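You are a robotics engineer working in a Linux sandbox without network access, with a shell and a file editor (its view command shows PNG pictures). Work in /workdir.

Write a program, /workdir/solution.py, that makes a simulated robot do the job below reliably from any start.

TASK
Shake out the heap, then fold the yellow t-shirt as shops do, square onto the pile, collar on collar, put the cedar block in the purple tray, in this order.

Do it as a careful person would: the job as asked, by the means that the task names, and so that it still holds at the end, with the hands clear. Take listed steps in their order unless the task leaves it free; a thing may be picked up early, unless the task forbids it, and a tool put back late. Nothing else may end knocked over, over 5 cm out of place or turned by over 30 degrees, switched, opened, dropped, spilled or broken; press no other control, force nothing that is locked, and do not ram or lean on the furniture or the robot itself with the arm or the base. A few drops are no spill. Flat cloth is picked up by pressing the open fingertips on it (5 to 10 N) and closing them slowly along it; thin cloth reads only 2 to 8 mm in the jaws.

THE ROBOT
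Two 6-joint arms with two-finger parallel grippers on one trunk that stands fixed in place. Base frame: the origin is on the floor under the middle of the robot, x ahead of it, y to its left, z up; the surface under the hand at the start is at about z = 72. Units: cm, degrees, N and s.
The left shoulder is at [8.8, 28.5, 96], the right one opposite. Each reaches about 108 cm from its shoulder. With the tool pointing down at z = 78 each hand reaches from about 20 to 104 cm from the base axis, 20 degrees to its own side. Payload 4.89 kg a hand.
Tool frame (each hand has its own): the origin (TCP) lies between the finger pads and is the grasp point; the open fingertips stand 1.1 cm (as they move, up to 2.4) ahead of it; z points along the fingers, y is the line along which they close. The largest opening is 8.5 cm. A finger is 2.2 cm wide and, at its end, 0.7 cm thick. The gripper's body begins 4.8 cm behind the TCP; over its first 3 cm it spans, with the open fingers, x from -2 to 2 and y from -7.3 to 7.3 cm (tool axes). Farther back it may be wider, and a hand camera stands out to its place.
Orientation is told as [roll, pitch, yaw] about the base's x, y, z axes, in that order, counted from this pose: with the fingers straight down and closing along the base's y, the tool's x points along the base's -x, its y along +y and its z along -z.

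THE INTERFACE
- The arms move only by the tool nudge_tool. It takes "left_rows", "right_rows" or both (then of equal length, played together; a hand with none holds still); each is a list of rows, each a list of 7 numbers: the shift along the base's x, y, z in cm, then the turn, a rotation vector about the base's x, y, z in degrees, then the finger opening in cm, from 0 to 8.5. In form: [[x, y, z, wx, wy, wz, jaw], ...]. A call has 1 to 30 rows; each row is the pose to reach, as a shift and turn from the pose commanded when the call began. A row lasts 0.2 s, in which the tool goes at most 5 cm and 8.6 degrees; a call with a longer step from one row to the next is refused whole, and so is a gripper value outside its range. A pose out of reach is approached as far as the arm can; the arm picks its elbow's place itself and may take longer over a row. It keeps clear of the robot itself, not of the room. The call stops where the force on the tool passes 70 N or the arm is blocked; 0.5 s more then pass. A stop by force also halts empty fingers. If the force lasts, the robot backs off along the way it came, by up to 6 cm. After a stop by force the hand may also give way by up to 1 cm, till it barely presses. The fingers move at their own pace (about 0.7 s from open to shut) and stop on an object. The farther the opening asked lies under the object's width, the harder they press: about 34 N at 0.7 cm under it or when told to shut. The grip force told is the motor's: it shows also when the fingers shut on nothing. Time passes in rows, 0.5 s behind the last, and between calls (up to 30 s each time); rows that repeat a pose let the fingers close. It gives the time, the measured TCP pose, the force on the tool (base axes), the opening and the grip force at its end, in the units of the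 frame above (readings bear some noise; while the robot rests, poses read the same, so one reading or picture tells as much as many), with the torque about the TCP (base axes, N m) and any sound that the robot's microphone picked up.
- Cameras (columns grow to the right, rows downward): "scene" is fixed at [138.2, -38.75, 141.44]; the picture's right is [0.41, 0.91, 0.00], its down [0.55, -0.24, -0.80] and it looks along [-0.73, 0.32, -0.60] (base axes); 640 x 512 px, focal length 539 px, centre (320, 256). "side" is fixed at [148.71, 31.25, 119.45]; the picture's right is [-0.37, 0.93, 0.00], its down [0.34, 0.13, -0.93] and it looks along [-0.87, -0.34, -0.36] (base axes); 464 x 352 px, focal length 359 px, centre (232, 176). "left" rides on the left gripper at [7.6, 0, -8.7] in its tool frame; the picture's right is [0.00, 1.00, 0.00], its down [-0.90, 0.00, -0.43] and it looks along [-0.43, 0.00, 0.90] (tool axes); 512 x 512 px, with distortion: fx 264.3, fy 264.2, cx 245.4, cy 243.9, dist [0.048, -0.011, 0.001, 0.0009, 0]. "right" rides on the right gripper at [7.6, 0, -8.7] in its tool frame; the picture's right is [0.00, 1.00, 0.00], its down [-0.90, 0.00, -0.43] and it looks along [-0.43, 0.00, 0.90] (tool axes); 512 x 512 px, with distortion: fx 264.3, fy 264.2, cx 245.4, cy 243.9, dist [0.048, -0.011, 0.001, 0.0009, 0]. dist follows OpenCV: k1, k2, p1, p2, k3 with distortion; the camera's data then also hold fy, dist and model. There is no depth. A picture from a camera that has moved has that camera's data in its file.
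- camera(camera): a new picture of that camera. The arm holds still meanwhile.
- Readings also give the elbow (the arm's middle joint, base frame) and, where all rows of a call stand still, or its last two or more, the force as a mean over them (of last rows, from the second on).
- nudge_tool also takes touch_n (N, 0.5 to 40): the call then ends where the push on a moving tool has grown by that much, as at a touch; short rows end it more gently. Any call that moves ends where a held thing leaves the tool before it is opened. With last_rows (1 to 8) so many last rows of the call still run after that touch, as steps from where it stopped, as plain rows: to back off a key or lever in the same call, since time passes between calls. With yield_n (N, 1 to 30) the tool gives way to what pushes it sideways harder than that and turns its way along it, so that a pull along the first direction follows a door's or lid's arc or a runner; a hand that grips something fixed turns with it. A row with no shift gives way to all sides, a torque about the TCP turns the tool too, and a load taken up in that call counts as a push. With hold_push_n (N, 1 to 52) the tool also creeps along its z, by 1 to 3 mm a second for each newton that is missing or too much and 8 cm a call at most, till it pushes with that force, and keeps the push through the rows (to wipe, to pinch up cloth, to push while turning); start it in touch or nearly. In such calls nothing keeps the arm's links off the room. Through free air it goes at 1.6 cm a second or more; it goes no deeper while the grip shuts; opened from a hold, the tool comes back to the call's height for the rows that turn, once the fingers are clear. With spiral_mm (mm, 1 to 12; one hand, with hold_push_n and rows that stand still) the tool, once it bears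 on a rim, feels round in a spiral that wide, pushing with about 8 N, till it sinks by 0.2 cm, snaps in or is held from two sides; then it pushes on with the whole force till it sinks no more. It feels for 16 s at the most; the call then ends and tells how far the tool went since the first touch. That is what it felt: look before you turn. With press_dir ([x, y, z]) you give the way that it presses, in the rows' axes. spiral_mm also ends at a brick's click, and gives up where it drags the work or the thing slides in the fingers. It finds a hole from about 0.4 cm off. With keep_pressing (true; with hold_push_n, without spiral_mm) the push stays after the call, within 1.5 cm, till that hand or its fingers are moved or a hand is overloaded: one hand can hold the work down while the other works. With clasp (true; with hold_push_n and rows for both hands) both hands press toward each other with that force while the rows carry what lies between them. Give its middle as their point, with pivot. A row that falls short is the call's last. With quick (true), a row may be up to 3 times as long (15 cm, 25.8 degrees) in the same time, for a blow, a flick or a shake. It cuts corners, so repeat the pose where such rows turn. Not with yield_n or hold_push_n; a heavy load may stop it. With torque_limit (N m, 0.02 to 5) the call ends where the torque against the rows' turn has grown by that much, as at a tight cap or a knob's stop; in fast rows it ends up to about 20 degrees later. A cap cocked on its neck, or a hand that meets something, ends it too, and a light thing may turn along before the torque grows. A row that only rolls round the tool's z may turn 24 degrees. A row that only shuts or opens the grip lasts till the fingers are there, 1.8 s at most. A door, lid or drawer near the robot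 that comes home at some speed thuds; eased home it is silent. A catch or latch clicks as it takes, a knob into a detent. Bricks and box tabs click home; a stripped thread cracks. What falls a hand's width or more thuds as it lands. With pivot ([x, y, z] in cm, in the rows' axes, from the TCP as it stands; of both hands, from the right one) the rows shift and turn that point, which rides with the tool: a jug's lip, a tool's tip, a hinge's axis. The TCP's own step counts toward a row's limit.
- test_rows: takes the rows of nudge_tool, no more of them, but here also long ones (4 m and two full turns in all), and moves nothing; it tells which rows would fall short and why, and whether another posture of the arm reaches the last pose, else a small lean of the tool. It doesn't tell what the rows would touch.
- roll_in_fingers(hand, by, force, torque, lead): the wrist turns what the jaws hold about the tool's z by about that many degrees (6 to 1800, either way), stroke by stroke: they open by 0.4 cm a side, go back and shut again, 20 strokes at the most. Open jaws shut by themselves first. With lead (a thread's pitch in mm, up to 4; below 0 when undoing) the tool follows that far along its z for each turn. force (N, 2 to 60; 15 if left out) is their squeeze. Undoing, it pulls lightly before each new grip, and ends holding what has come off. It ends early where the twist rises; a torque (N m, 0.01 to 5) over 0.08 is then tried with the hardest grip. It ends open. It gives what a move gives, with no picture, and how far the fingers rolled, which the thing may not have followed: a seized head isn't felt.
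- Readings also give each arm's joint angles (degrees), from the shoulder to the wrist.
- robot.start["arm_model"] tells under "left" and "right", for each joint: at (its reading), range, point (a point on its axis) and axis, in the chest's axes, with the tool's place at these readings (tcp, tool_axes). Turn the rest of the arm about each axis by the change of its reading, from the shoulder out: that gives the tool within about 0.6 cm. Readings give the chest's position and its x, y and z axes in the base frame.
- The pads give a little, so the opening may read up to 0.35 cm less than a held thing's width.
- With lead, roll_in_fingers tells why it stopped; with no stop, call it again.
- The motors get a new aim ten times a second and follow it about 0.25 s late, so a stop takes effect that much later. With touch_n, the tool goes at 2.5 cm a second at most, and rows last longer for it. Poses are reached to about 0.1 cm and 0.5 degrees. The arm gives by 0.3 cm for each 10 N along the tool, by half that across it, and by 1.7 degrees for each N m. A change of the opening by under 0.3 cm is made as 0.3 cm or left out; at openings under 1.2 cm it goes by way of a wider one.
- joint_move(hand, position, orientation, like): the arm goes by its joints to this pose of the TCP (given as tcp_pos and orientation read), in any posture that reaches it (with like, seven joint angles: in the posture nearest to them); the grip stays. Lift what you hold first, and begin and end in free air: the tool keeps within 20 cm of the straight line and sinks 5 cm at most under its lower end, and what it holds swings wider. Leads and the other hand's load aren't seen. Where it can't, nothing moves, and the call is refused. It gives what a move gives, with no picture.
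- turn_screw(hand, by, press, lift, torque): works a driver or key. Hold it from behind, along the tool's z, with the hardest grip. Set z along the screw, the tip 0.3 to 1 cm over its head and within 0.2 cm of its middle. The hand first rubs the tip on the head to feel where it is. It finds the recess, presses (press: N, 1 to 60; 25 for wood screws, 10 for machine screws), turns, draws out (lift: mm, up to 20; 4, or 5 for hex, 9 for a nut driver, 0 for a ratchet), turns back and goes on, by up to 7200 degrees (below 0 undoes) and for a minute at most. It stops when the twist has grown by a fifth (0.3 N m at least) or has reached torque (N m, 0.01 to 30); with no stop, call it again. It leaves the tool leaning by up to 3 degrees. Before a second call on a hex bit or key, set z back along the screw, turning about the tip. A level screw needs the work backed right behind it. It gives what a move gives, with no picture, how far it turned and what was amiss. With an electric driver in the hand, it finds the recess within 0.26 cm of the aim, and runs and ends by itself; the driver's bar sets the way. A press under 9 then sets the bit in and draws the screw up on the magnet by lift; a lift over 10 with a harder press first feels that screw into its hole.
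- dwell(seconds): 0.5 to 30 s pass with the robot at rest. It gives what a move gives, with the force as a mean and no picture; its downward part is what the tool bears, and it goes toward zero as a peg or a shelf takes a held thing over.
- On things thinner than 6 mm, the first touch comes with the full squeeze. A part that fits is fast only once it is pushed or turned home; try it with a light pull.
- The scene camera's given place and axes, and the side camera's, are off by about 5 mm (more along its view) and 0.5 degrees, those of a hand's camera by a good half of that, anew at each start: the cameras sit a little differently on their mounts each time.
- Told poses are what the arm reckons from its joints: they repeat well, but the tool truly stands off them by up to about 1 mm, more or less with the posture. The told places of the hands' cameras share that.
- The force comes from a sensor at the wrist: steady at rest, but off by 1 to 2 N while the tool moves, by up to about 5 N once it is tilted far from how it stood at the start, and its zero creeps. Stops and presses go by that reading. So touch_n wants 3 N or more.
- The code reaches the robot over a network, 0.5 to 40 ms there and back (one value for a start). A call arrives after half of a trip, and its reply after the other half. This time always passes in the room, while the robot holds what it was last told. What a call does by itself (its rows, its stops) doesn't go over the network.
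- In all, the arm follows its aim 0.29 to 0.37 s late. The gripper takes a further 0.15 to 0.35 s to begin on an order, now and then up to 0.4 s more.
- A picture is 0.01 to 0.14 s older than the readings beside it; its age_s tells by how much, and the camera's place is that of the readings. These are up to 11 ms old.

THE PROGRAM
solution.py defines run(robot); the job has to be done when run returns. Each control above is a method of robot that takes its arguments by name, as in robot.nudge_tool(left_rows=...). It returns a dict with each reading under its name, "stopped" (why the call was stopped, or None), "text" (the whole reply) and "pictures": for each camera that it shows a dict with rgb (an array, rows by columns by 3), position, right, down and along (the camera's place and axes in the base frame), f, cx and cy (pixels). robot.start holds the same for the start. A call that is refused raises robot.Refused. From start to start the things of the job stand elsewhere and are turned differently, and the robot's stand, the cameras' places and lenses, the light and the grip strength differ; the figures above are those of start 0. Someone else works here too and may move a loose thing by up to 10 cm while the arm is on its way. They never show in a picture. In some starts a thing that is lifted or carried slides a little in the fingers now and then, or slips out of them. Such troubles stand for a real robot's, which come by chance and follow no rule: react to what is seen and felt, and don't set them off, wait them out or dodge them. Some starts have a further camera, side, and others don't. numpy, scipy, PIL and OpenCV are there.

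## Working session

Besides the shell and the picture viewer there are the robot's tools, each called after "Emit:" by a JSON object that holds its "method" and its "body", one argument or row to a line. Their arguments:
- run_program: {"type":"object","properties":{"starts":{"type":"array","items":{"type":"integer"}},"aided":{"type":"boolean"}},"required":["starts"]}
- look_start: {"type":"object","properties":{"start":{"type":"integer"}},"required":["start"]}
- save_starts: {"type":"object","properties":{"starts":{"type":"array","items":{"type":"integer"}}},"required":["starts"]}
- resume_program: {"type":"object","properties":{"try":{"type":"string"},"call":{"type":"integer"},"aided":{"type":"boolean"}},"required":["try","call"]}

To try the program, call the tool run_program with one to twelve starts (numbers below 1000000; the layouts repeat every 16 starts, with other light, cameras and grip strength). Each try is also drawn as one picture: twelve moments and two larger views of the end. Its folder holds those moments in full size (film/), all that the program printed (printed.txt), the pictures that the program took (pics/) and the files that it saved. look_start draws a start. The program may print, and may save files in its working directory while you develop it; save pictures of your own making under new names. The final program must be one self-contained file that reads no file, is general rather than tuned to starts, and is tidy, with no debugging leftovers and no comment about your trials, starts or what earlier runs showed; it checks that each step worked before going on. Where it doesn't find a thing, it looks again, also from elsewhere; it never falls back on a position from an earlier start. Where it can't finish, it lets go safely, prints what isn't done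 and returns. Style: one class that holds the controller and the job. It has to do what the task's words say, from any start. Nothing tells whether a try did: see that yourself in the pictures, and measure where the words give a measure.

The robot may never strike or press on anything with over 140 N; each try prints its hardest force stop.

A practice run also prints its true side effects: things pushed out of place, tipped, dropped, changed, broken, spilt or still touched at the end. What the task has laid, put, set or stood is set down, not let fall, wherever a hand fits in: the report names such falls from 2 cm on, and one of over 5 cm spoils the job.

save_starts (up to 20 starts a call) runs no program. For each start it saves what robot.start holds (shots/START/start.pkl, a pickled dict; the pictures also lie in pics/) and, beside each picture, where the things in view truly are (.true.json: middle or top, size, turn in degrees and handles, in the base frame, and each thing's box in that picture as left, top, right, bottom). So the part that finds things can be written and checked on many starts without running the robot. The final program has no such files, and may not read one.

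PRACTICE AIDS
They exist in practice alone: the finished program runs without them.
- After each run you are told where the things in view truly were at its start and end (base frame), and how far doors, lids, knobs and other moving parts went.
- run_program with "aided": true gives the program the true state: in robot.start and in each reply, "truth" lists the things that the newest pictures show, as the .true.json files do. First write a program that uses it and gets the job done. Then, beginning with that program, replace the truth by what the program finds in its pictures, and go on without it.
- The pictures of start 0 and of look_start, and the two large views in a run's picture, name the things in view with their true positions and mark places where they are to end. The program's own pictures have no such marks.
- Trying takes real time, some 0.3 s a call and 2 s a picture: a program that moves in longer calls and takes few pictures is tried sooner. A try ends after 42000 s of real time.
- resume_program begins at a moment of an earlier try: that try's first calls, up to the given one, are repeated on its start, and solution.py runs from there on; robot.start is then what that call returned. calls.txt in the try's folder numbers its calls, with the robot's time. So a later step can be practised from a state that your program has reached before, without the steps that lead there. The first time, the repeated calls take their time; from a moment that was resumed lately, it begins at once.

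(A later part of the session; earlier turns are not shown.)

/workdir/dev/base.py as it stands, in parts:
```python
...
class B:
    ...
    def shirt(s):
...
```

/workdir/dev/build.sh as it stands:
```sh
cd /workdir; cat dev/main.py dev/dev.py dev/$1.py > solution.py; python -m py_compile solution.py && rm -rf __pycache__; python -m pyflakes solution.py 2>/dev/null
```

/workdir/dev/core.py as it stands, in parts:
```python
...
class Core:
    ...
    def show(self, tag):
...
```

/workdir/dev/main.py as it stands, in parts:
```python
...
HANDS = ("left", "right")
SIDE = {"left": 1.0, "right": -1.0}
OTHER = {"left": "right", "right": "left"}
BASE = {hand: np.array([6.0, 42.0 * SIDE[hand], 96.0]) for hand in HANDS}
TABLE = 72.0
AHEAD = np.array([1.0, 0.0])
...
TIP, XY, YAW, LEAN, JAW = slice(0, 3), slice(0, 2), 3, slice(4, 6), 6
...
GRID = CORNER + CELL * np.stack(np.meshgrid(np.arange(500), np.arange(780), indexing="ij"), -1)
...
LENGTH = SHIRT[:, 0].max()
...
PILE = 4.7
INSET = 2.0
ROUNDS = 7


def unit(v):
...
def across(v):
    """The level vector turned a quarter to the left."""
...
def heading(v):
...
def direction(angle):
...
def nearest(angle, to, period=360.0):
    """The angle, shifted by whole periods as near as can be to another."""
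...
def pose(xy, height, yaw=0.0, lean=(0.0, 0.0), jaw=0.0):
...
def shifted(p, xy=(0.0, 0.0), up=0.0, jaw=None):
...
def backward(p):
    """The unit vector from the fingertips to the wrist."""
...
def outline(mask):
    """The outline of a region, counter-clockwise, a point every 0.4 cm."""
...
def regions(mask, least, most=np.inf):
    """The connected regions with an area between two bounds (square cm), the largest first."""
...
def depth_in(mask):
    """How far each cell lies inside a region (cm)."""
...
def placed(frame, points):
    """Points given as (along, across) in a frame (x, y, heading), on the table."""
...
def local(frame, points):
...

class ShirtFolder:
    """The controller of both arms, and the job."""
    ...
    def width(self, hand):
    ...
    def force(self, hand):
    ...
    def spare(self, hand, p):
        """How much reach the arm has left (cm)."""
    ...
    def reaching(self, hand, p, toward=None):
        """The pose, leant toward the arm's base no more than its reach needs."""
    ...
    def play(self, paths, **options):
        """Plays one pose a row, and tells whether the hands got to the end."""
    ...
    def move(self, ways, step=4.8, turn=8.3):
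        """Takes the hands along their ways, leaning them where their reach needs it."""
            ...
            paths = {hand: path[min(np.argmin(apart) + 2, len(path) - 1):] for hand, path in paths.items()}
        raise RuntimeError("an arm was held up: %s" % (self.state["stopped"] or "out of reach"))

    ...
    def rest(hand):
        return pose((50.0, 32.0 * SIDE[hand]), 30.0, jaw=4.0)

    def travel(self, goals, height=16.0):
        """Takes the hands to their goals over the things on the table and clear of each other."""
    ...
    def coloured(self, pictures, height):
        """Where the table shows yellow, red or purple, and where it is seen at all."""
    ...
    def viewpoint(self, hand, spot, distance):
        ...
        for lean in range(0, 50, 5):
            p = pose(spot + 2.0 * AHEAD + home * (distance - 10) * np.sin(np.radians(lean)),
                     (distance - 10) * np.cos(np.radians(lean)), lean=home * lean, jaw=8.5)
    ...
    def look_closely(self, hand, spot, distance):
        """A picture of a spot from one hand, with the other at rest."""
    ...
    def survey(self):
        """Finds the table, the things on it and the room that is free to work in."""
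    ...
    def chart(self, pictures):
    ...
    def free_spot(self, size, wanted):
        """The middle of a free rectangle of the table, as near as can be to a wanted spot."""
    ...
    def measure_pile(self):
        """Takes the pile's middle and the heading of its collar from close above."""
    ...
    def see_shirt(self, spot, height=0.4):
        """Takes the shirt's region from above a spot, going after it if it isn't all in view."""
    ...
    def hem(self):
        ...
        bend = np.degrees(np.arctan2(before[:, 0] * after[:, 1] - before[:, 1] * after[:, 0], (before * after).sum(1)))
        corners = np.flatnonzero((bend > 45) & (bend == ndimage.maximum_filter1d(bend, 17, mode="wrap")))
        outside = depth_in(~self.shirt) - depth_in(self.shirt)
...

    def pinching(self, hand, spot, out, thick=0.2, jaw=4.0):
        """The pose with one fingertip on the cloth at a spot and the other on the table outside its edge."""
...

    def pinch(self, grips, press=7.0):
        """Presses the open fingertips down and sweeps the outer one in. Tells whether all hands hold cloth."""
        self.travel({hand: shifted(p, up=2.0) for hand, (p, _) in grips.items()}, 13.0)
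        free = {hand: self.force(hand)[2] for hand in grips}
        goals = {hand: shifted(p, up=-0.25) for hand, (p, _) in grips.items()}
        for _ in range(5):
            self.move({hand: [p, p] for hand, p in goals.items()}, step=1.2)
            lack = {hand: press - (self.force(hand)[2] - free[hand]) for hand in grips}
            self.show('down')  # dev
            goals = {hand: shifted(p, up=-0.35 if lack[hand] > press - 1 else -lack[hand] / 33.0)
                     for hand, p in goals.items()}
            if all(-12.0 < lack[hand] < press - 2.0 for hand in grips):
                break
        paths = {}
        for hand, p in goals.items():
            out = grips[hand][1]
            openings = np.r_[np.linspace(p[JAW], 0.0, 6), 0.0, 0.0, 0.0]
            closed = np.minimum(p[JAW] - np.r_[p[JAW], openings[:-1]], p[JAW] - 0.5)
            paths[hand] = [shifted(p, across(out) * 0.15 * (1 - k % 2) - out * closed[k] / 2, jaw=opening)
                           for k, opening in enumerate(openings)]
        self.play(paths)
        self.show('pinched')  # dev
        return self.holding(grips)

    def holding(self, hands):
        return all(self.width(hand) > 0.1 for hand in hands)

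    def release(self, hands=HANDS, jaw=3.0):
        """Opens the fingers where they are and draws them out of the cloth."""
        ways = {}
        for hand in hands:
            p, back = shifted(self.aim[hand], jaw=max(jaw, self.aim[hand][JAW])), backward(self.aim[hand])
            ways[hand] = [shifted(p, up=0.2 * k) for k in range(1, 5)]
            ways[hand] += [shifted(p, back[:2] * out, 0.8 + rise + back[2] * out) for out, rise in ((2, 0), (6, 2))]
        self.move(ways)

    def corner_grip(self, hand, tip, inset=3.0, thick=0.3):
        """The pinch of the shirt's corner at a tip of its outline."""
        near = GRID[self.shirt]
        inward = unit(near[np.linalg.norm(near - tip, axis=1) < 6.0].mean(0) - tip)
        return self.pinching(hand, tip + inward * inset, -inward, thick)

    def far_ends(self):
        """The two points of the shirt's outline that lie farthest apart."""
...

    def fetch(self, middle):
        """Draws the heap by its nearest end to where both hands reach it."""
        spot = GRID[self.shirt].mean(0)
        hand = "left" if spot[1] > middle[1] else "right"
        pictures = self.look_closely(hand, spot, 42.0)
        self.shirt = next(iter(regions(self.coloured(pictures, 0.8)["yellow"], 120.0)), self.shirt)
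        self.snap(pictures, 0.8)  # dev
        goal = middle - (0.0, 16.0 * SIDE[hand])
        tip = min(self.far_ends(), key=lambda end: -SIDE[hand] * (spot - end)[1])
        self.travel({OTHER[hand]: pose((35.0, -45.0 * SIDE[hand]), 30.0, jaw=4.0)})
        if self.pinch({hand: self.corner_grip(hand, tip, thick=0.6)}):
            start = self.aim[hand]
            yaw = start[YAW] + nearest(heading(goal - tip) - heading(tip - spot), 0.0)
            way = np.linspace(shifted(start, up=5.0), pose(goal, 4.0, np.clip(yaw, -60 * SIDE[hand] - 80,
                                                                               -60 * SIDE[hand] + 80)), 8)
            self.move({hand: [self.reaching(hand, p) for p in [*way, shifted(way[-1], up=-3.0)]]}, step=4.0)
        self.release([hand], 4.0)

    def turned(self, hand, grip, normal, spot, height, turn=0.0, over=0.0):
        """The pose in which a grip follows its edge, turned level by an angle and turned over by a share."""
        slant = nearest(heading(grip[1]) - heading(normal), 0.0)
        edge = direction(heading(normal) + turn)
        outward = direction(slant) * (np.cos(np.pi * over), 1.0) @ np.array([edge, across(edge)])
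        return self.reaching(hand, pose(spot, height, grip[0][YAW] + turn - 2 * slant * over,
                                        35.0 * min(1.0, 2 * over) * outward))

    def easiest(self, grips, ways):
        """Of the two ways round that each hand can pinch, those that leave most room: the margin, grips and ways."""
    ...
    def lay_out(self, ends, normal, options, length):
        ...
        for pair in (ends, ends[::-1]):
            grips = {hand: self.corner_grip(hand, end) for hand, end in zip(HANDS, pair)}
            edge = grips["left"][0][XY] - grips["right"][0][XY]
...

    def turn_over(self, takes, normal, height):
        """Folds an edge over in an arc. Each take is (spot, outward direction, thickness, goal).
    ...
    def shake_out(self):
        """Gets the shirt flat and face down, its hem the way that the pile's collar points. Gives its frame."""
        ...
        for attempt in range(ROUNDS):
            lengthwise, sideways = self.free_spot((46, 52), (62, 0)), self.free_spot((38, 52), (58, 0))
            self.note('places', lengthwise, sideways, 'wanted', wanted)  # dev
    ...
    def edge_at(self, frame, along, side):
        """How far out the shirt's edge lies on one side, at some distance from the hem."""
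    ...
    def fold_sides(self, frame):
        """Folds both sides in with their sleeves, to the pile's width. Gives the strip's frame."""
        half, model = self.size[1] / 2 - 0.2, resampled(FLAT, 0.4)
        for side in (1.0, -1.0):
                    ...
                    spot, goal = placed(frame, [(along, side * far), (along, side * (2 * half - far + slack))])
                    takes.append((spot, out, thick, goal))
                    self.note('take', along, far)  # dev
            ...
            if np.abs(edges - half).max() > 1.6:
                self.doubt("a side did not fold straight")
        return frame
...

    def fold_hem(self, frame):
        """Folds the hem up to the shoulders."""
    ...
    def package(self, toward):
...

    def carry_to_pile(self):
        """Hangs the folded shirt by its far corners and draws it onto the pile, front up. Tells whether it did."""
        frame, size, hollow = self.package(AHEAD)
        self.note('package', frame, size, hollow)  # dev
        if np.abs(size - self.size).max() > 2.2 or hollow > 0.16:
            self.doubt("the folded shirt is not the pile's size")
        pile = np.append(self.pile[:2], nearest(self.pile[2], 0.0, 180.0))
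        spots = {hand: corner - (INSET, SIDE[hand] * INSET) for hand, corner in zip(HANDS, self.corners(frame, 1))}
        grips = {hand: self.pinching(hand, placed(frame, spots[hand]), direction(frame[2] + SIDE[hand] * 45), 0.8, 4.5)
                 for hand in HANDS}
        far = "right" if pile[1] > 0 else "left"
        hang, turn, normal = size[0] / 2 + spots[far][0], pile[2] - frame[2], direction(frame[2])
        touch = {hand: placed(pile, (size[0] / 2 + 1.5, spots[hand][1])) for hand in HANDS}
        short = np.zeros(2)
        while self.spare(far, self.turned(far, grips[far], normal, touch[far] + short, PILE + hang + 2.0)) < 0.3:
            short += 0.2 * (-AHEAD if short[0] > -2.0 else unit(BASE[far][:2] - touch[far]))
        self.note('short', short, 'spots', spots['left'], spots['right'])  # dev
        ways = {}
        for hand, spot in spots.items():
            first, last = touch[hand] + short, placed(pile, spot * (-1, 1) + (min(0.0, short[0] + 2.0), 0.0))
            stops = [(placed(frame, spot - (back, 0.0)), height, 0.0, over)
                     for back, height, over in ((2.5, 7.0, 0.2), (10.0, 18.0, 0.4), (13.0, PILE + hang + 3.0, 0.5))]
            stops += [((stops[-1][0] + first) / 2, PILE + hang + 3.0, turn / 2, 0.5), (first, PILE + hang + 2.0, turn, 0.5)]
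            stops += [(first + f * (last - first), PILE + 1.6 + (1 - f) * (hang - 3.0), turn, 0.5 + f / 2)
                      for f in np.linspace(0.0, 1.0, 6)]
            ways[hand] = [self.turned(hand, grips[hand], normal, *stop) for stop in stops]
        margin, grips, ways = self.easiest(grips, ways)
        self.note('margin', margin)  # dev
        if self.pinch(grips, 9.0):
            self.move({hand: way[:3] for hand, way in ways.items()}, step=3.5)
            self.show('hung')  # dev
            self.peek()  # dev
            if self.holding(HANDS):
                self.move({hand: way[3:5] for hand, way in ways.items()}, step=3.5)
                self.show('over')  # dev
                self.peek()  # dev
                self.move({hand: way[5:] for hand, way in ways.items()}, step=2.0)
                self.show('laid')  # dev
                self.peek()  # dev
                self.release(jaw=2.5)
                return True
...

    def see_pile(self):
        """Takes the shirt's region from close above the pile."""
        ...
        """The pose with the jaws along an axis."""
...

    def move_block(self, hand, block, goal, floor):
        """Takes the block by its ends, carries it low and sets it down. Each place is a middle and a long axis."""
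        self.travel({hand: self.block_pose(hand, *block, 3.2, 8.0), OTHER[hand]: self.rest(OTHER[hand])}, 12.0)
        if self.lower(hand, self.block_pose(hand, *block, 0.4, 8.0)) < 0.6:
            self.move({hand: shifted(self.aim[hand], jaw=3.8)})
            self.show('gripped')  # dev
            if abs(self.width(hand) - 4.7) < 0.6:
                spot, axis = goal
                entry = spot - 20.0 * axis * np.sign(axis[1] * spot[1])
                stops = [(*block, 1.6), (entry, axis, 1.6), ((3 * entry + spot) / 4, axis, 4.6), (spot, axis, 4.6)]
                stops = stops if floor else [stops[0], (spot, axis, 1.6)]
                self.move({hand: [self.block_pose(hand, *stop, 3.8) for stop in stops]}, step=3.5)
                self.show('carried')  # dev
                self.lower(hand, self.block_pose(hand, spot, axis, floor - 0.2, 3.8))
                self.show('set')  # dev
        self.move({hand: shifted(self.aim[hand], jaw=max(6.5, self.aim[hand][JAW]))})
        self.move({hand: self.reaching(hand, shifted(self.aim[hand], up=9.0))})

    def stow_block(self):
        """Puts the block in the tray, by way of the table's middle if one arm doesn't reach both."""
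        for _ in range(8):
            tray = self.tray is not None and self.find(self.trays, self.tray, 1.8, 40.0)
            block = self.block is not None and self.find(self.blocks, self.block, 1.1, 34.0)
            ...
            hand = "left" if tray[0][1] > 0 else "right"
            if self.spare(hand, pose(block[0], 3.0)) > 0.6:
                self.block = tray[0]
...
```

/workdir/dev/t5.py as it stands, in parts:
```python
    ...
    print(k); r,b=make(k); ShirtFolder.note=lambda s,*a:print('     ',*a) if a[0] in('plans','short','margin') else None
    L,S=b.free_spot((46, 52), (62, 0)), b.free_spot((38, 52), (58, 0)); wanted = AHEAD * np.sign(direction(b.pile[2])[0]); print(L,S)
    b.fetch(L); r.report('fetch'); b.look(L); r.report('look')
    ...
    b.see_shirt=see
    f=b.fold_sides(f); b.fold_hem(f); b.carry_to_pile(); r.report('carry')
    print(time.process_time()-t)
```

View /workdir/dev/o.png

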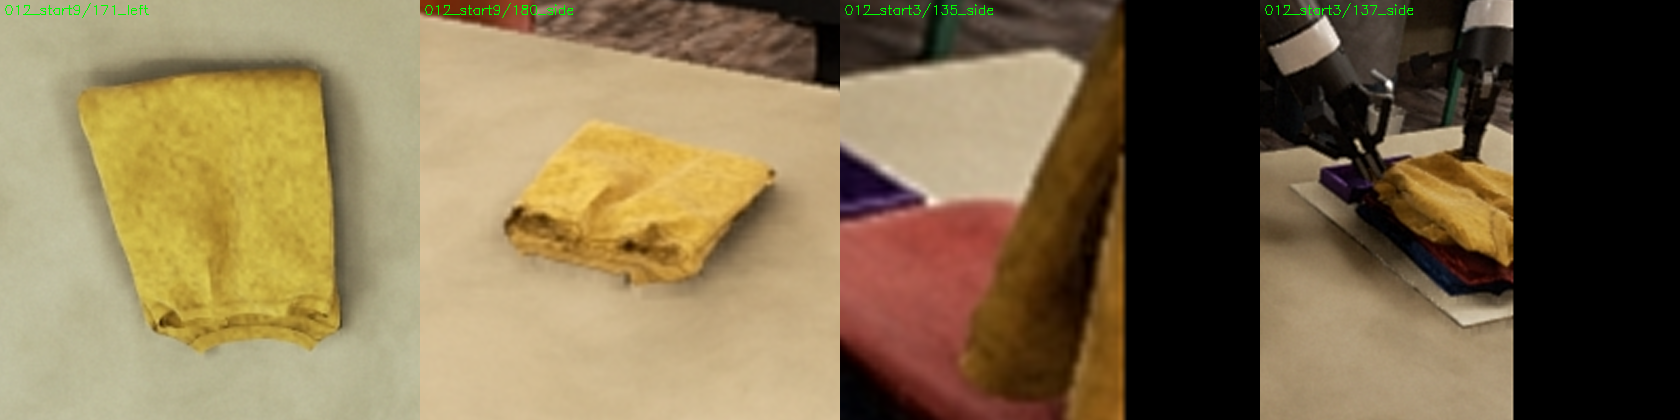

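```bash
cd /workdir/dev; cat > t9.py <<'E'
from mock import *
from util import *
def load(run,k,*nums): return [loadpic(glob.glob(f'/workdir/runs/{run}_start{k}/pics/{n:03d}_*.png')[0]) for n in nums]
def folder(run,k):
    r=Mock(k); b=ShirtFolder(r); r.b=b
    b.chart(load(run,k,2,3,5,6)); return b
if __name__=='__main__':
    b=folder('012',2); pics=load('012',2,103,104)
    b.shirt=regions(b.coloured(pics,.4)['yellow'],120)[0]
    ring=outline(b.shirt)
    before, after = unit(ring - np.roll(ring, 8, 0)), unit(np.roll(ring, -8, 0) - ring)
    bend = np.degrees(np.arctan2(before[:, 0] * after[:, 1] - before[:, 1] * after[:, 0], (before * after).sum(1)))
    corners = np.flatnonzero((bend > 30) & (bend == ndimage.maximum_filter1d(bend, 17, mode="wrap")))
    print(len(ring)); 
    for c in corners: print(c,ring[c],bend[c])
E
python t9.py; grep -c DOUBT ../runs/012_start*/log.txt; grep DOUBT -B1 ../runs/012_start*/log.txt | cut -c1-250
```

```text
367
10 [ 38.  -12.8] 32.839700011906906
50 [ 51.5 -20.9] 43.55915911859886
74 [ 60.8 -20.8] 49.67953070762677
116 [ 75.3 -12.8] 44.57484559847759
139 [75.9 -3.7] 72.03586693110832
211 [71.6 22.6] 76.74664683409551
286 [41.9 20.9] 43.504354187345946
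356 [37.8 -4.7] 50.415161190933674
../runs/012_start0/log.txt:0
../runs/012_start1/log.txt:0
../runs/012_start11/log.txt:0
../runs/012_start13/log.txt:0
../runs/012_start14/log.txt:0
../runs/012_start2/log.txt:0
../runs/012_start3/log.txt:0
../runs/012_start4/log.txt:0
../runs/012_start5/log.txt:0
../runs/012_start9/log.txt:0
```

```bash
cd /workdir/dev; cp main.py main_012.py; python - <<'E'
import re
s=open('main.py').read()
def rep(a,b,n=1):
    global s
    assert s.count(a)>=1,a
    assert n!=1 or s.count(a)==1,(a,s.count(a))
    s=s.replace(a,b)
def func(name,new):
    global s
    m=re.search(r'^    (@staticmethod\n    )?def %s\(.*?(?=^    (@staticmethod|def |# ----)|\Z)'%name,s,re.S|re.M)
    assert m,name
    s=s[:m.start()]+(new.strip('\n')+'\n\n' if new else '')+s[m.end():]

rep('''class ShirtFolder:''','''class Setback(Exception):
    """A step did not work."""


class ShirtFolder:''')
rep('RuntimeError','Setback',0)
rep('INSET = 2.0\n','')
rep('pose((50.0, 32.0 * SIDE[hand]), 30.0, jaw=4.0)','pose((42.0, 42.0 * SIDE[hand]), 30.0, jaw=4.0)')
rep('p = pose(spot + 2.0 * AHEAD + home','p = pose(spot - 0.04 * distance * AHEAD + home')
rep('(bend > 45)','(bend > 35)')
func('pinching','''
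    def pinching(self, hand, spot, out, thick=0.2, jaw=4.0, normal=None):
        """The pose with one fingertip on the cloth at a spot and the other outside its edge, and the way out.

        Where the reach is short, the hand leans along the edge, or its jaws swing a little, rather toward a normal.
        """
        choices = []
        for swing in (0, 22, -22, 45, -45):
            way = direction(heading(out) + swing)
            aside = across(way) * (1.0 if across(way) @ (BASE[hand][:2] - spot) > 0 else -1.0)
            p = pose(spot + way * jaw / 2, thick / 2, nearest(heading(way) - 90, -60 * SIDE[hand], 180.0),
                     way * np.degrees(0.6 * thick / jaw), jaw)
            p = self.reaching(hand, p, aside)
            lean = p[LEAN] @ aside
            cost = lean + 0.5 * abs(swing) - (0.0 if normal is None else 8.0 * way @ normal)
            choices.append((cost, shifted(p, up=1.1 * np.sin(np.radians(lean))), way))
        return min(choices, key=lambda choice: choice[0])[1:]
''')
func('pinch','''
    def pinch(self, grips, press=7.0):
        """Presses the open fingertips down and sweeps the outer one in. Tells whether all hands hold cloth."""
        self.travel({hand: shifted(p, up=2.0) for hand, (p, _) in grips.items()}, 13.0)
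        free = {hand: self.force(hand)[2] for hand in grips}
        goals = {hand: shifted(p, up=-0.15) for hand, (p, _) in grips.items()}
        for _ in range(6):
            self.move({hand: [p, p] for hand, p in goals.items()}, step=1.2)
            lack = {hand: press - (self.force(hand)[2] - free[hand]) for hand in grips}
            self.show('down')  # dev
            goals = {hand: shifted(p, up=-0.35 if lack[hand] > press - 1 else -lack[hand] / 33.0)
                     for hand, p in goals.items()}
            if all(-12.0 < lack[hand] < press - 2.0 for hand in grips):
                break
        paths = {}
        for hand, p in goals.items():
            out = grips[hand][1]
            openings = np.r_[np.linspace(p[JAW], 0.0, int(p[JAW] / 0.8) + 1), 0.0, 0.0, 0.0]
            closed = np.minimum(p[JAW] - np.r_[p[JAW], openings[:-1]], p[JAW] - 0.5)
            paths[hand] = [shifted(p, across(out) * 0.15 * (1 - k % 2) - out * closed[k] / 2, jaw=opening)
                           for k, opening in enumerate(openings)]
        self.play(paths)
        self.show('pinched')  # dev
        return self.holding(grips)
''')
func('release','''
    def release(self, hands=HANDS, jaw=3.0):
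        """Opens the fingers where they are, draws them out of the cloth and straightens the hands."""
        ways = {}
        for hand in hands:
            p, back = shifted(self.aim[hand], jaw=max(jaw, self.aim[hand][JAW])), backward(self.aim[hand])
            clear = shifted(p, back[:2] * 3.0, 8.0)
            clear[LEAN] /= 2
            way = [shifted(p, up=0.2 * k) for k in range(1, 5)] + [shifted(p, back[:2] * 2.0, 0.8 + back[2] * 2.0), clear]
            ways[hand] = [self.reaching(hand, p) for p in way]
        self.move(ways)
''')
rep('''    def corner_grip(self, hand, tip, inset=3.0, thick=0.3):''','''    def corner_grip(self, hand, tip, thick=0.3, normal=None):''')
rep('''        return self.pinching(hand, tip + inward * inset, -inward, thick)''','''        return self.pinching(hand, tip + inward * 3.0, -inward, thick, normal=normal)''')
rep('''self.corner_grip(hand, end) for hand, end''','''self.corner_grip(hand, end, normal=normal) for hand, end''')
func('fetch','''
    def fetch(self, middle):
        """Brings the heap to where both hands reach it: drawn by one end, or lifted clear if it is at the pile."""
        spot = GRID[self.shirt].mean(0)
        hand = "left" if spot[1] > middle[1] else "right"
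        pictures = self.look_closely(hand, spot, 44.0)
        at_pile = np.any(self.shirt & ~self.room & (np.linalg.norm(GRID - self.pile[:2], axis=2) < 25.0))
        self.shirt = next(iter(regions(self.coloured(pictures, PILE if at_pile else 0.8)["yellow"], 120.0)), self.shirt)
        self.snap(pictures, 0.8)  # dev
        if at_pile:
            spot = GRID[np.unravel_index(np.argmax(depth_in(self.shirt)), self.shirt.shape)]
            p, out = self.pinching(hand, spot, across(AHEAD) * SIDE[hand], 0.0, 6.0)
            self.travel({hand: shifted(p, up=14.0)})
            grip = shifted(p, up=self.lower(hand, p)), out
            way = [shifted(p, up=46.0), pose(middle, 46.0, p[YAW]), pose(middle, 25.0, p[YAW])]
        else:
            tip = min(self.far_ends(), key=lambda end: -SIDE[hand] * (spot - end)[1])
            grip = self.corner_grip(hand, tip, 0.6)
            yaw = grip[0][YAW] + nearest(heading(middle - tip) - heading(tip - spot), 0.0)
            way = [shifted(grip[0], up=5.0)]
            way += [pose(middle, 4.0, np.clip(yaw, -60 * SIDE[hand] - 80, -60 * SIDE[hand] + 80))]
        way[-1][XY] -= (0.0, (0.0 if at_pile else 16.0) * SIDE[hand])
        way += [pose(middle - (0.0, 16.0 * SIDE[hand]), 1.0, way[-1][YAW])]
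        if self.pinch({hand: grip}):
            self.move({hand: [self.reaching(hand, shifted(p, jaw=0.0)) for p in way]}, step=4.0)
        self.release([hand], 4.0)
''')
func('turned','''
    def turned(self, hand, grip, normal, spot, height, turn=0.0, over=0.0, lean=35.0):
        """The pose in which a grip follows its edge, turned level by an angle and turned over by a share."""
        slant = nearest(heading(grip[1]) - heading(normal), 0.0)
        edge = direction(heading(normal) + turn)
        outward = direction(slant) * (np.cos(np.pi * over), 1.0) @ np.array([edge, across(edge)])
        return self.reaching(hand, pose(spot, height, grip[0][YAW] + turn - 2 * slant * over,
                                        lean * min(1.0, 2 * over) * outward))
''')
func('turn_over','''
    def turn_over(self, takes, normal, height, spread=0.0):
        """Folds an edge over in an arc, along which the hands spread. Each take is (spot, thickness, goal).

        Tells whether both hands got hold of the cloth; if not, it stays where it was.
        """
        plans = []
        for pair in (takes, takes[::-1]):
            grips, ways = {}, {}
            for hand, (spot, thick, goal), other in zip(HANDS, pair, pair[::-1]):
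                grips[hand] = self.pinching(hand, spot, normal, thick)
                arc, apart = 0.3 * np.linalg.norm(goal - spot), spread * unit(spot - other[0])
                ways[hand] = [self.turned(hand, grips[hand], normal,
                                          spot + (goal - spot) * (1 - np.cos(np.pi * f)) / 2 + apart * np.sin(np.pi * f),
                                          0.3 + f * (height - 0.3) + arc * np.sin(np.pi * f), over=f)
                              for f in np.linspace(0.125, 1.0, 8)]
            margin, grips, ways = self.easiest(grips, ways)
            leaning = sum(np.linalg.norm(grips[hand][0][LEAN]) for hand in HANDS)
            plans.append((min(margin, 3.0) - leaning / 10, grips, ways))
        self.note('plans', np.array([p[0] for p in plans]))  # dev
        _, grips, ways = max(plans, key=lambda plan: plan[0])
        held = self.pinch(grips)
        if held:
            self.move(ways, step=3.0)
            self.show('folded')  # dev
            self.peek()  # dev
        self.release(jaw=2.5)
        return held
''')
rep('self.free_spot((46, 52), (62, 0)), self','self.free_spot((46, 52), (65, 0)), self')
rep('half, model = self.size[1] / 2 - 0.2,','half, model = self.size[1] / 2 - 0.6,')
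rep('takes.append((spot, out, thick, goal))','takes.append((spot, thick, goal))')
rep('self.doubt("a side did not fold straight")','raise Setback("a side did not fold straight")')
func('corners','')
func('fold_hem','''
    def end_at(self, frame, beside, end):
        """How far along the shirt's edge lies at one end, at some distance from its middle line."""
        points = local(frame, GRID[self.shirt])
        along = points[np.abs(points[:, 1] - beside) < 0.6, 0]
        if not len(along):
            raise Setback("the shirt has moved")
        return end * np.max(end * along)

    def fold_hem(self, frame):
        """Folds the hem up to the shoulders."""
        for _ in range(3):
            top = local(frame, GRID[self.shirt])[:, 0].max()
            takes = []
            for side in (1, -1):
                beside = side * (self.edge_at(frame, 3.0, side) - 1.6)
                spot = (self.end_at(frame, beside, -1) + 2.3, beside)
                goal = (top - 4.8, side * (self.edge_at(frame, top - 6.0, side) - 1.6))
                takes.append((placed(frame, spot), 0.4, placed(frame, goal)))
            held = self.turn_over(takes, -direction(frame[2]), 2.0, 0.6)
            self.see_shirt(placed(frame, (0.7 * LENGTH, 0.0)), 1.5)
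            if held:
                return
        raise Setback("the hem did not stay in the fingers")
''')
func('carry_to_pile','''
    def carry_to_pile(self):
        """Hangs the folded shirt by its far edge and draws it onto the pile, front up. Tells whether it did."""
        frame, size, hollow = self.package(AHEAD)
        self.note('package', frame, size, hollow)  # dev
        if np.abs(size - self.size).max() > 2.3 or hollow > 0.16:
            raise Setback("the folded shirt is not the pile's size")
        pile = np.append(self.pile[:2], nearest(self.pile[2], 0.0, 180.0))
        turn, normal = pile[2] - frame[2], direction(frame[2])
        spots = {hand: np.array([0.0, SIDE[hand] * (self.edge_at(frame, size[0] / 2 - 5.0, SIDE[hand]) - 1.8)])
                 for hand in HANDS}
        hang = size[0] / 2 + min(self.end_at(frame, spot[1], 1) for spot in spots.values()) - 2.9
        for spot in spots.values():
            spot[0] = hang - size[0] / 2
        grips = {hand: self.pinching(hand, placed(frame, spot), normal, 0.8, 5.0) for hand, spot in spots.items()}
        far = "right" if pile[1] > 0 else "left"
        spread = {hand: np.array([0.0, 0.3 * SIDE[hand]]) for hand in HANDS}
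        touch = {hand: placed(pile, (size[0] / 2 + 1.5, spots[hand][1]) + spread[hand]) for hand in HANDS}
        short = np.zeros(2)
        while self.spare(far, self.turned(far, grips[far], normal, touch[far] + short, PILE + hang + 2.0)) < 0.3:
            short += 0.2 * (-AHEAD if short[0] > -1.0 else unit(BASE[far][:2] - touch[far]))
        self.note('short', short, 'spots', spots['left'], spots['right'])  # dev
        plans = []
        for lean in (35.0, 20.0, 5.0):
            ways = {}
            for hand, spot in spots.items():
                first = touch[hand] + short
                last = placed(pile, spot * (-1, 1) + spread[hand]) + (min(0.0, short[0] + 1.5), short[1] / 2)
                stops = [(placed(frame, spot - (back, 0.0) + spread[hand]), height, 0.0, over)
                         for back, height, over in ((2.5, 7.0, 0.2), (10.0, 18.0, 0.4), (13.0, PILE + hang + 3.0, 0.5))]
                stops += [((stops[-1][0] + first) / 2, PILE + hang + 3.0, turn / 2, 0.5)]
                stops += [(first, PILE + hang + 2.0, turn, 0.5)]
                stops += [(first + f * (last - first), PILE + 1.6 + (1 - f) * (hang - 3.0), turn, 0.5 + f / 2)
                          for f in np.linspace(0.0, 1.0, 6)]
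                ways[hand] = [self.turned(hand, grips[hand], normal, *stop, lean) for stop in stops]
            plans.append(self.easiest(grips, ways))
        self.note('margin', np.array([plan[0] for plan in plans]))  # dev
        _, grips, ways = max(plans, key=lambda plan: min(plan[0], 1.5))
        if self.pinch(grips, 9.0):
            self.move({hand: way[:3] for hand, way in ways.items()}, step=3.0)
            self.show('hung')  # dev
            self.peek()  # dev
            if self.holding(HANDS):
                self.move({hand: way[3:5] for hand, way in ways.items()}, step=3.0)
                self.show('over')  # dev
                self.peek()  # dev
                self.move({hand: way[5:] for hand, way in ways.items()}, step=2.0)
                self.show('laid')  # dev
                self.peek()  # dev
                self.release(jaw=2.5)
                return True
            self.move({hand: way[1::-1] + [shifted(grips[hand][0], up=1.0, jaw=0.0)] for hand, way in ways.items()})
        self.release(jaw=2.5)
        self.see_shirt(frame[:2], 1.5)
        return False
''')
func('see_pile','''
    def square_up(self):
        """Checks the shirt on the pile, and draws it by an edge if it lies off the middle."""
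        hand = "left" if self.pile[1] > 0 else "right"
        for pulls_left in (2, 1, 0):
            pictures = self.look_closely(hand, self.pile[:2], 46.0)
            found = regions(self.coloured(pictures, PILE + 1.2)["yellow"], 120.0)
            if not found:
                raise Setback("the shirt is not on the pile")
            self.shirt = found[0]
            self.snap(pictures, PILE + 1.2, self.pile[:2])  # dev
            self.peek()  # dev
            frame, size, hollow = self.package(direction(self.pile[2]))
            off = self.pile[:2] - frame[:2]
            edges = np.abs(local(self.pile, placed(frame, size / 2 * [(1, 1), (1, -1), (-1, 1), (-1, -1)]))) - self.size / 2
            self.note('on pile', local(self.pile, frame[:2]), nearest(frame[2] - self.pile[2], 0.0), size, hollow, edges)  # dev
            if np.abs(size - self.size).max() > 2.4 or hollow > 0.16 or np.linalg.norm(off) > 8.0:
                break
            if np.abs(edges).max() < (2.0 if pulls_left and np.linalg.norm(off) > 1.3 else 2.5):
                return
            if not pulls_left:
                break
            ring = outline(self.shirt)
            grip, out = self.corner_grip(hand, ring[np.argmax(unit(ring - frame[:2]) @ off)], 0.6)
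            if self.pinch({hand: (shifted(grip, up=PILE), out)}):
                self.move({hand: [shifted(self.aim[hand], off * f, up) for f, up in ((0.1, 1.0), (1.1, 1.0))]}, step=1.0)
                self.show('pulled')  # dev
            self.release([hand], 2.5)
        self.doubt("the shirt does not lie neatly on the pile")

    def fold_shirt(self):
        """Takes the shirt from wherever it lies to the top of the pile."""
        self.survey()
        self.measure_pile()
        frame = self.fold_sides(self.shake_out())
        self.note('SIDES', frame)  # dev
        self.fold_hem(frame)
        self.note('HEM')  # dev
        self.measure_pile()
        if not any(self.carry_to_pile() for _ in range(3)):
            raise Setback("the folded shirt did not stay in the fingers")
        self.square_up()
''')
func('move_block','''
    def move_block(self, hand, block, goal, floor):
        """Takes the block by its ends, carries it low and sets it down. Each place is a middle and a long axis."""
        self.travel({hand: self.block_pose(hand, *block, 3.2, 8.0), OTHER[hand]: self.rest(OTHER[hand])}, 12.0)
        if self.lower(hand, self.block_pose(hand, *block, 0.4, 8.0)) < 0.6:
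            self.move({hand: shifted(self.aim[hand], jaw=3.8)})
            self.show('gripped')  # dev
            if abs(self.width(hand) - 4.7) < 0.6:
                spot, axis = goal
                entry = spot - 20.0 * axis * np.sign(axis[1] * spot[1])
                stops = [(*block, 1.6), (entry, axis, 1.6), ((3 * entry + spot) / 4, axis, 4.6), (spot, axis, 4.6)]
                stops = stops if floor else [stops[0], (spot, axis, 1.6)]
                self.move({hand: [self.block_pose(hand, *stop, 3.8) for stop in stops]}, step=3.5)
                self.show('carried')  # dev
                if self.lower(hand, self.block_pose(hand, spot, axis, floor - 0.2, 3.8)) > 1.6 and floor:
                    self.move({hand: [self.block_pose(hand, *stop, 3.8) for stop in stops[:0:-1]]}, step=3.5)
                    self.lower(hand, self.block_pose(hand, entry, axis, -0.2, 3.8))
                    self.block = entry
                self.show('set')  # dev
        self.move({hand: shifted(self.aim[hand], jaw=max(6.5, self.aim[hand][JAW]))})
        self.move({hand: self.reaching(hand, shifted(self.aim[hand], up=9.0))})
''')
rep('''            if self.spare(hand, pose(block[0], 3.0)) > 0.6:''','''            if block[0][1] * SIDE[hand] > -15.0:''')
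s=s.rstrip('\n')+'''

    def let_go(self):
        """Sets down whatever the hands hold and takes them clear."""
        held = [hand for hand in HANDS if self.width(hand) > self.aim[hand][JAW] + 0.1]
        for hand in HANDS:
            if hand in held:
                self.lower(hand, self.reaching(hand, shifted(self.aim[hand], up=TABLE + 0.5 - self.aim[hand][2])))
        if held:
            self.release(held, 6.5)
        self.travel({hand: self.rest(hand) for hand in HANDS})

    def run(self):
        """Does the steps in their order, each anew after a setback."""
        steps = [("fold the shirt onto the pile", self.fold_shirt), ("put the block in the tray", self.stow_block)]
        for setbacks in range(ATTEMPTS):
            try:
                if setbacks:
                    self.let_go()
                while steps:
                    steps[0][1]()
                    steps.pop(0)
                break
            except (Setback, self.robot.Refused) as setback:
                print("Setback:", setback)
                self.note('SETBACK', setback)  # dev
        try:
            self.let_go()
        except (Setback, self.robot.Refused) as setback:
            print("The hands are not at rest:", setback)
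        for name, _ in steps:
            print("Not done:", name)


def run(robot):
    ShirtFolder(robot).run()
'''
rep('ROUNDS = 7\n','ROUNDS = 7\nATTEMPTS = 2\n')
open('main.py','w').write(s)
E
cat > r4.py <<'E'
def run(robot):
    import traceback, os
    b = ShirtFolder(robot); b.note(os.getcwd())
    try: b.run()
    except Exception: b.note(traceback.format_exc())
    b.note('END')
E
sed -i 's/(62, 0)), b.free/(65, 0)), b.free/; s/b.fold_hem(f); b.carry_to_pile()/b.fold_hem(f); b.carry_to_pile()/' t5.py; python t5.py 0 9 3 14 13 2>&1 | tail -110
```

```text
   final False [-1. -0.] t 92.3 gap   1.9 spare   0.6 twist  126 
      plans [-5.3  1.   3.   1.   6.1]
   final True [-1. -0.] t119.4 gap   4.1 spare   0.5 twist  126 
   look         t123.7 gap  12.7 spare  13.8 twist  124 
      plans [2.3 2.6]
   fold         t135.0 gap   5.5 spare   0.8 twist   46 
      plans [2.6 2.1]
   fold         t148.8 gap   4.6 spare   0.9 twist   46 
      plans [  2.3 -10.6]
   fold         t164.4 gap   4.4 spare   0.6 twist   79 
      short [0. 0.] spots [7.  7.5] [ 7.  -7.5]
      margin [3.  3.1 3.5]
   carry        t187.3 gap   2.9 spare   0.6 twist  118 
1.5648070209999998
9
   survey       t  5.7 gap  36.5 spare   9.4 twist   22 
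[65.  0.] [58.  0.]
   fetch        t 21.2 gap  23.9 spare   9.0 twist   92 
   look         t 23.9 gap  12.7 spare   7.6 twist   34 
      plans [2.9 2.9]
   sleeves [1. 0.] t 43.5 gap  14.3 spare   7.5 twist   25 
      plans [ 2.1 -7.9  2.1 -7.9]
   side [ 0. -1.] t 69.2 gap   3.8 spare   0.6 twist  119 
      plans [-7.3  3.   6.1  1.   3. ]
   final False [-1. -0.] t 94.3 gap   1.9 spare   0.7 twist  126 
      plans [-5.3  1.   3.   1.   6.1]
   final True [-1. -0.] t121.4 gap   4.1 spare   0.5 twist  125 
   look         t125.7 gap  12.7 spare  13.9 twist  123 
      plans [2.2 2.6]
   fold         t137.0 gap   5.4 spare   1.3 twist   46 
      plans [2.6 2.2]
   fold         t150.8 gap   4.5 spare   1.1 twist   46 
      plans [  2.3 -10.7]
   fold         t166.4 gap   4.4 spare   0.6 twist   79 
      short [-3.9  2.5] spots [7.  7.5] [ 7.  -7.5]
      margin [4.3 4.4 4.4]
   carry        t189.7 gap   4.3 spare   0.3 twist  109 
1.6179819249999996
3
   survey       t  5.3 gap  32.1 spare  17.3 twist   39 
[65.  0.] [59.2  0. ]
   fetch        t 19.4 gap  23.9 spare   9.0 twist  105 
   look         t 23.7 gap  12.7 spare   7.6 twist  105 
      plans [2.9 2.9]
   sleeves [1. 0.] t 43.3 gap  14.3 spare   7.5 twist   25 
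      plans [ 2.1 -7.8  2.1 -7.8]
   side [ 0. -1.] t 69.0 gap   3.7 spare   0.6 twist  119 
      plans [-7.7  3.   1.   3.   6.1]
   final False [1. 0.] t 95.9 gap   1.9 spare   0.5 twist  124 
      plans [-5.7  1.  -2.6  3.   1. ]
   final True [-0.  1.] t119.8 gap   2.6 spare   0.5 twist   58 
   look         t122.7 gap   3.6 spare  13.9 twist   21 
      plans [1.2 2.6]
   fold         t134.0 gap   2.0 spare   0.7 twist   44 
      plans [2.6 1.2]
   fold         t147.8 gap   2.1 spare   0.6 twist   43 
      plans [-13.    2.3]
   fold         t163.6 gap   4.3 spare   0.9 twist   76 
      short [-2.4 -2.2] spots [8.2 7.5] [ 8.2 -7.5]
      margin [-3.2  1.5  4.3]
   carry        t188.3 gap   0.7 spare   0.4 twist  147 
1.7229042239999997
14
   survey       t  5.5 gap  32.2 spare  12.9 twist   22 
[71.  -0.5] [67.  -0.5]
   fetch        t 20.4 gap  27.0 spare   0.7 twist   22 
   look         t 23.1 gap  12.7 spare   3.6 twist   22 
      plans [2.9 2.9]
   sleeves [1. 0.] t 42.7 gap  14.3 spare   3.4 twist   24 
      plans [ 2.1 -4.8  2.1 -4.6]
   side [ 0. -1.] t 68.4 gap   2.8 spare   0.6 twist  120 
      plans [-9.6  3.  -0.   2.   5.1]
   final False [1. 0.] t 94.4 gap   1.1 spare   0.5 twist  108 
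      plans [-7.6  1.  -4.5  2.  -0. ]
   final True [-0.  1.] t119.6 gap   1.1 spare   0.5 twist  100 
   look         t122.5 gap   5.5 spare   9.4 twist   13 
      plans [-2.1  2.6]
   fold         t133.8 gap   1.9 spare   0.6 twist   41 
      plans [ 2.6 -0.9]
   fold         t147.6 gap   2.0 spare   0.6 twist   40 
      plans [-14.7   0.3]
   fold         t164.3 gap   4.4 spare   0.5 twist   81 
      short [0. 0.] spots [8.2 7.5] [ 8.2 -7.5]
      margin [4.3 4.3 4.3]
   carry        t188.4 gap   4.3 spare   0.6 twist  103 
1.7460661899999987
13
   survey       t  5.3 gap  26.7 spare  17.3 twist   31 
[68.  0.] [64.  0.]
   fetch        t 20.0 gap  25.2 spare   6.9 twist  106 
   look         t 24.3 gap  12.7 spare   5.5 twist  106 
      plans [2.9 2.9]
   sleeves [1. 0.] t 43.9 gap  14.3 spare   5.4 twist   24 
      plans [ 2.1 -5.7  2.1 -5.7]
   side [ 0. -1.] t 69.6 gap   3.3 spare   0.6 twist  120 
      plans [-10.2   3.    1.    3.    6.1]
   final False [1. 0.] t 95.6 gap   1.8 spare   0.6 twist  109 
      plans [-8.2  1.  -5.1  3.   1. ]
   final True [-0.  1.] t120.8 gap   3.1 spare   0.6 twist  100 
   look         t123.7 gap   5.5 spare  11.8 twist   13 
      plans [0.5 2.6]
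   fold         t135.0 gap   2.0 spare   0.6 twist   42 
      plans [2.6 0.5]
   fold         t148.8 gap   2.0 spare   0.6 twist   42 
      plans [-12.9   2.3]
   fold         t164.6 gap   4.4 spare   0.6 twist   76 
      short [0. 0.] spots [8.2 7.5] [ 8.2 -7.5]
      margin [0.2 2.3 4.3]
   carry        t188.9 gap   2.3 spare   0.3 twist  137 
1.6480885240000003
```

```bash
cd /workdir
sh dev/build.sh r4
```

```text
(no output)
```

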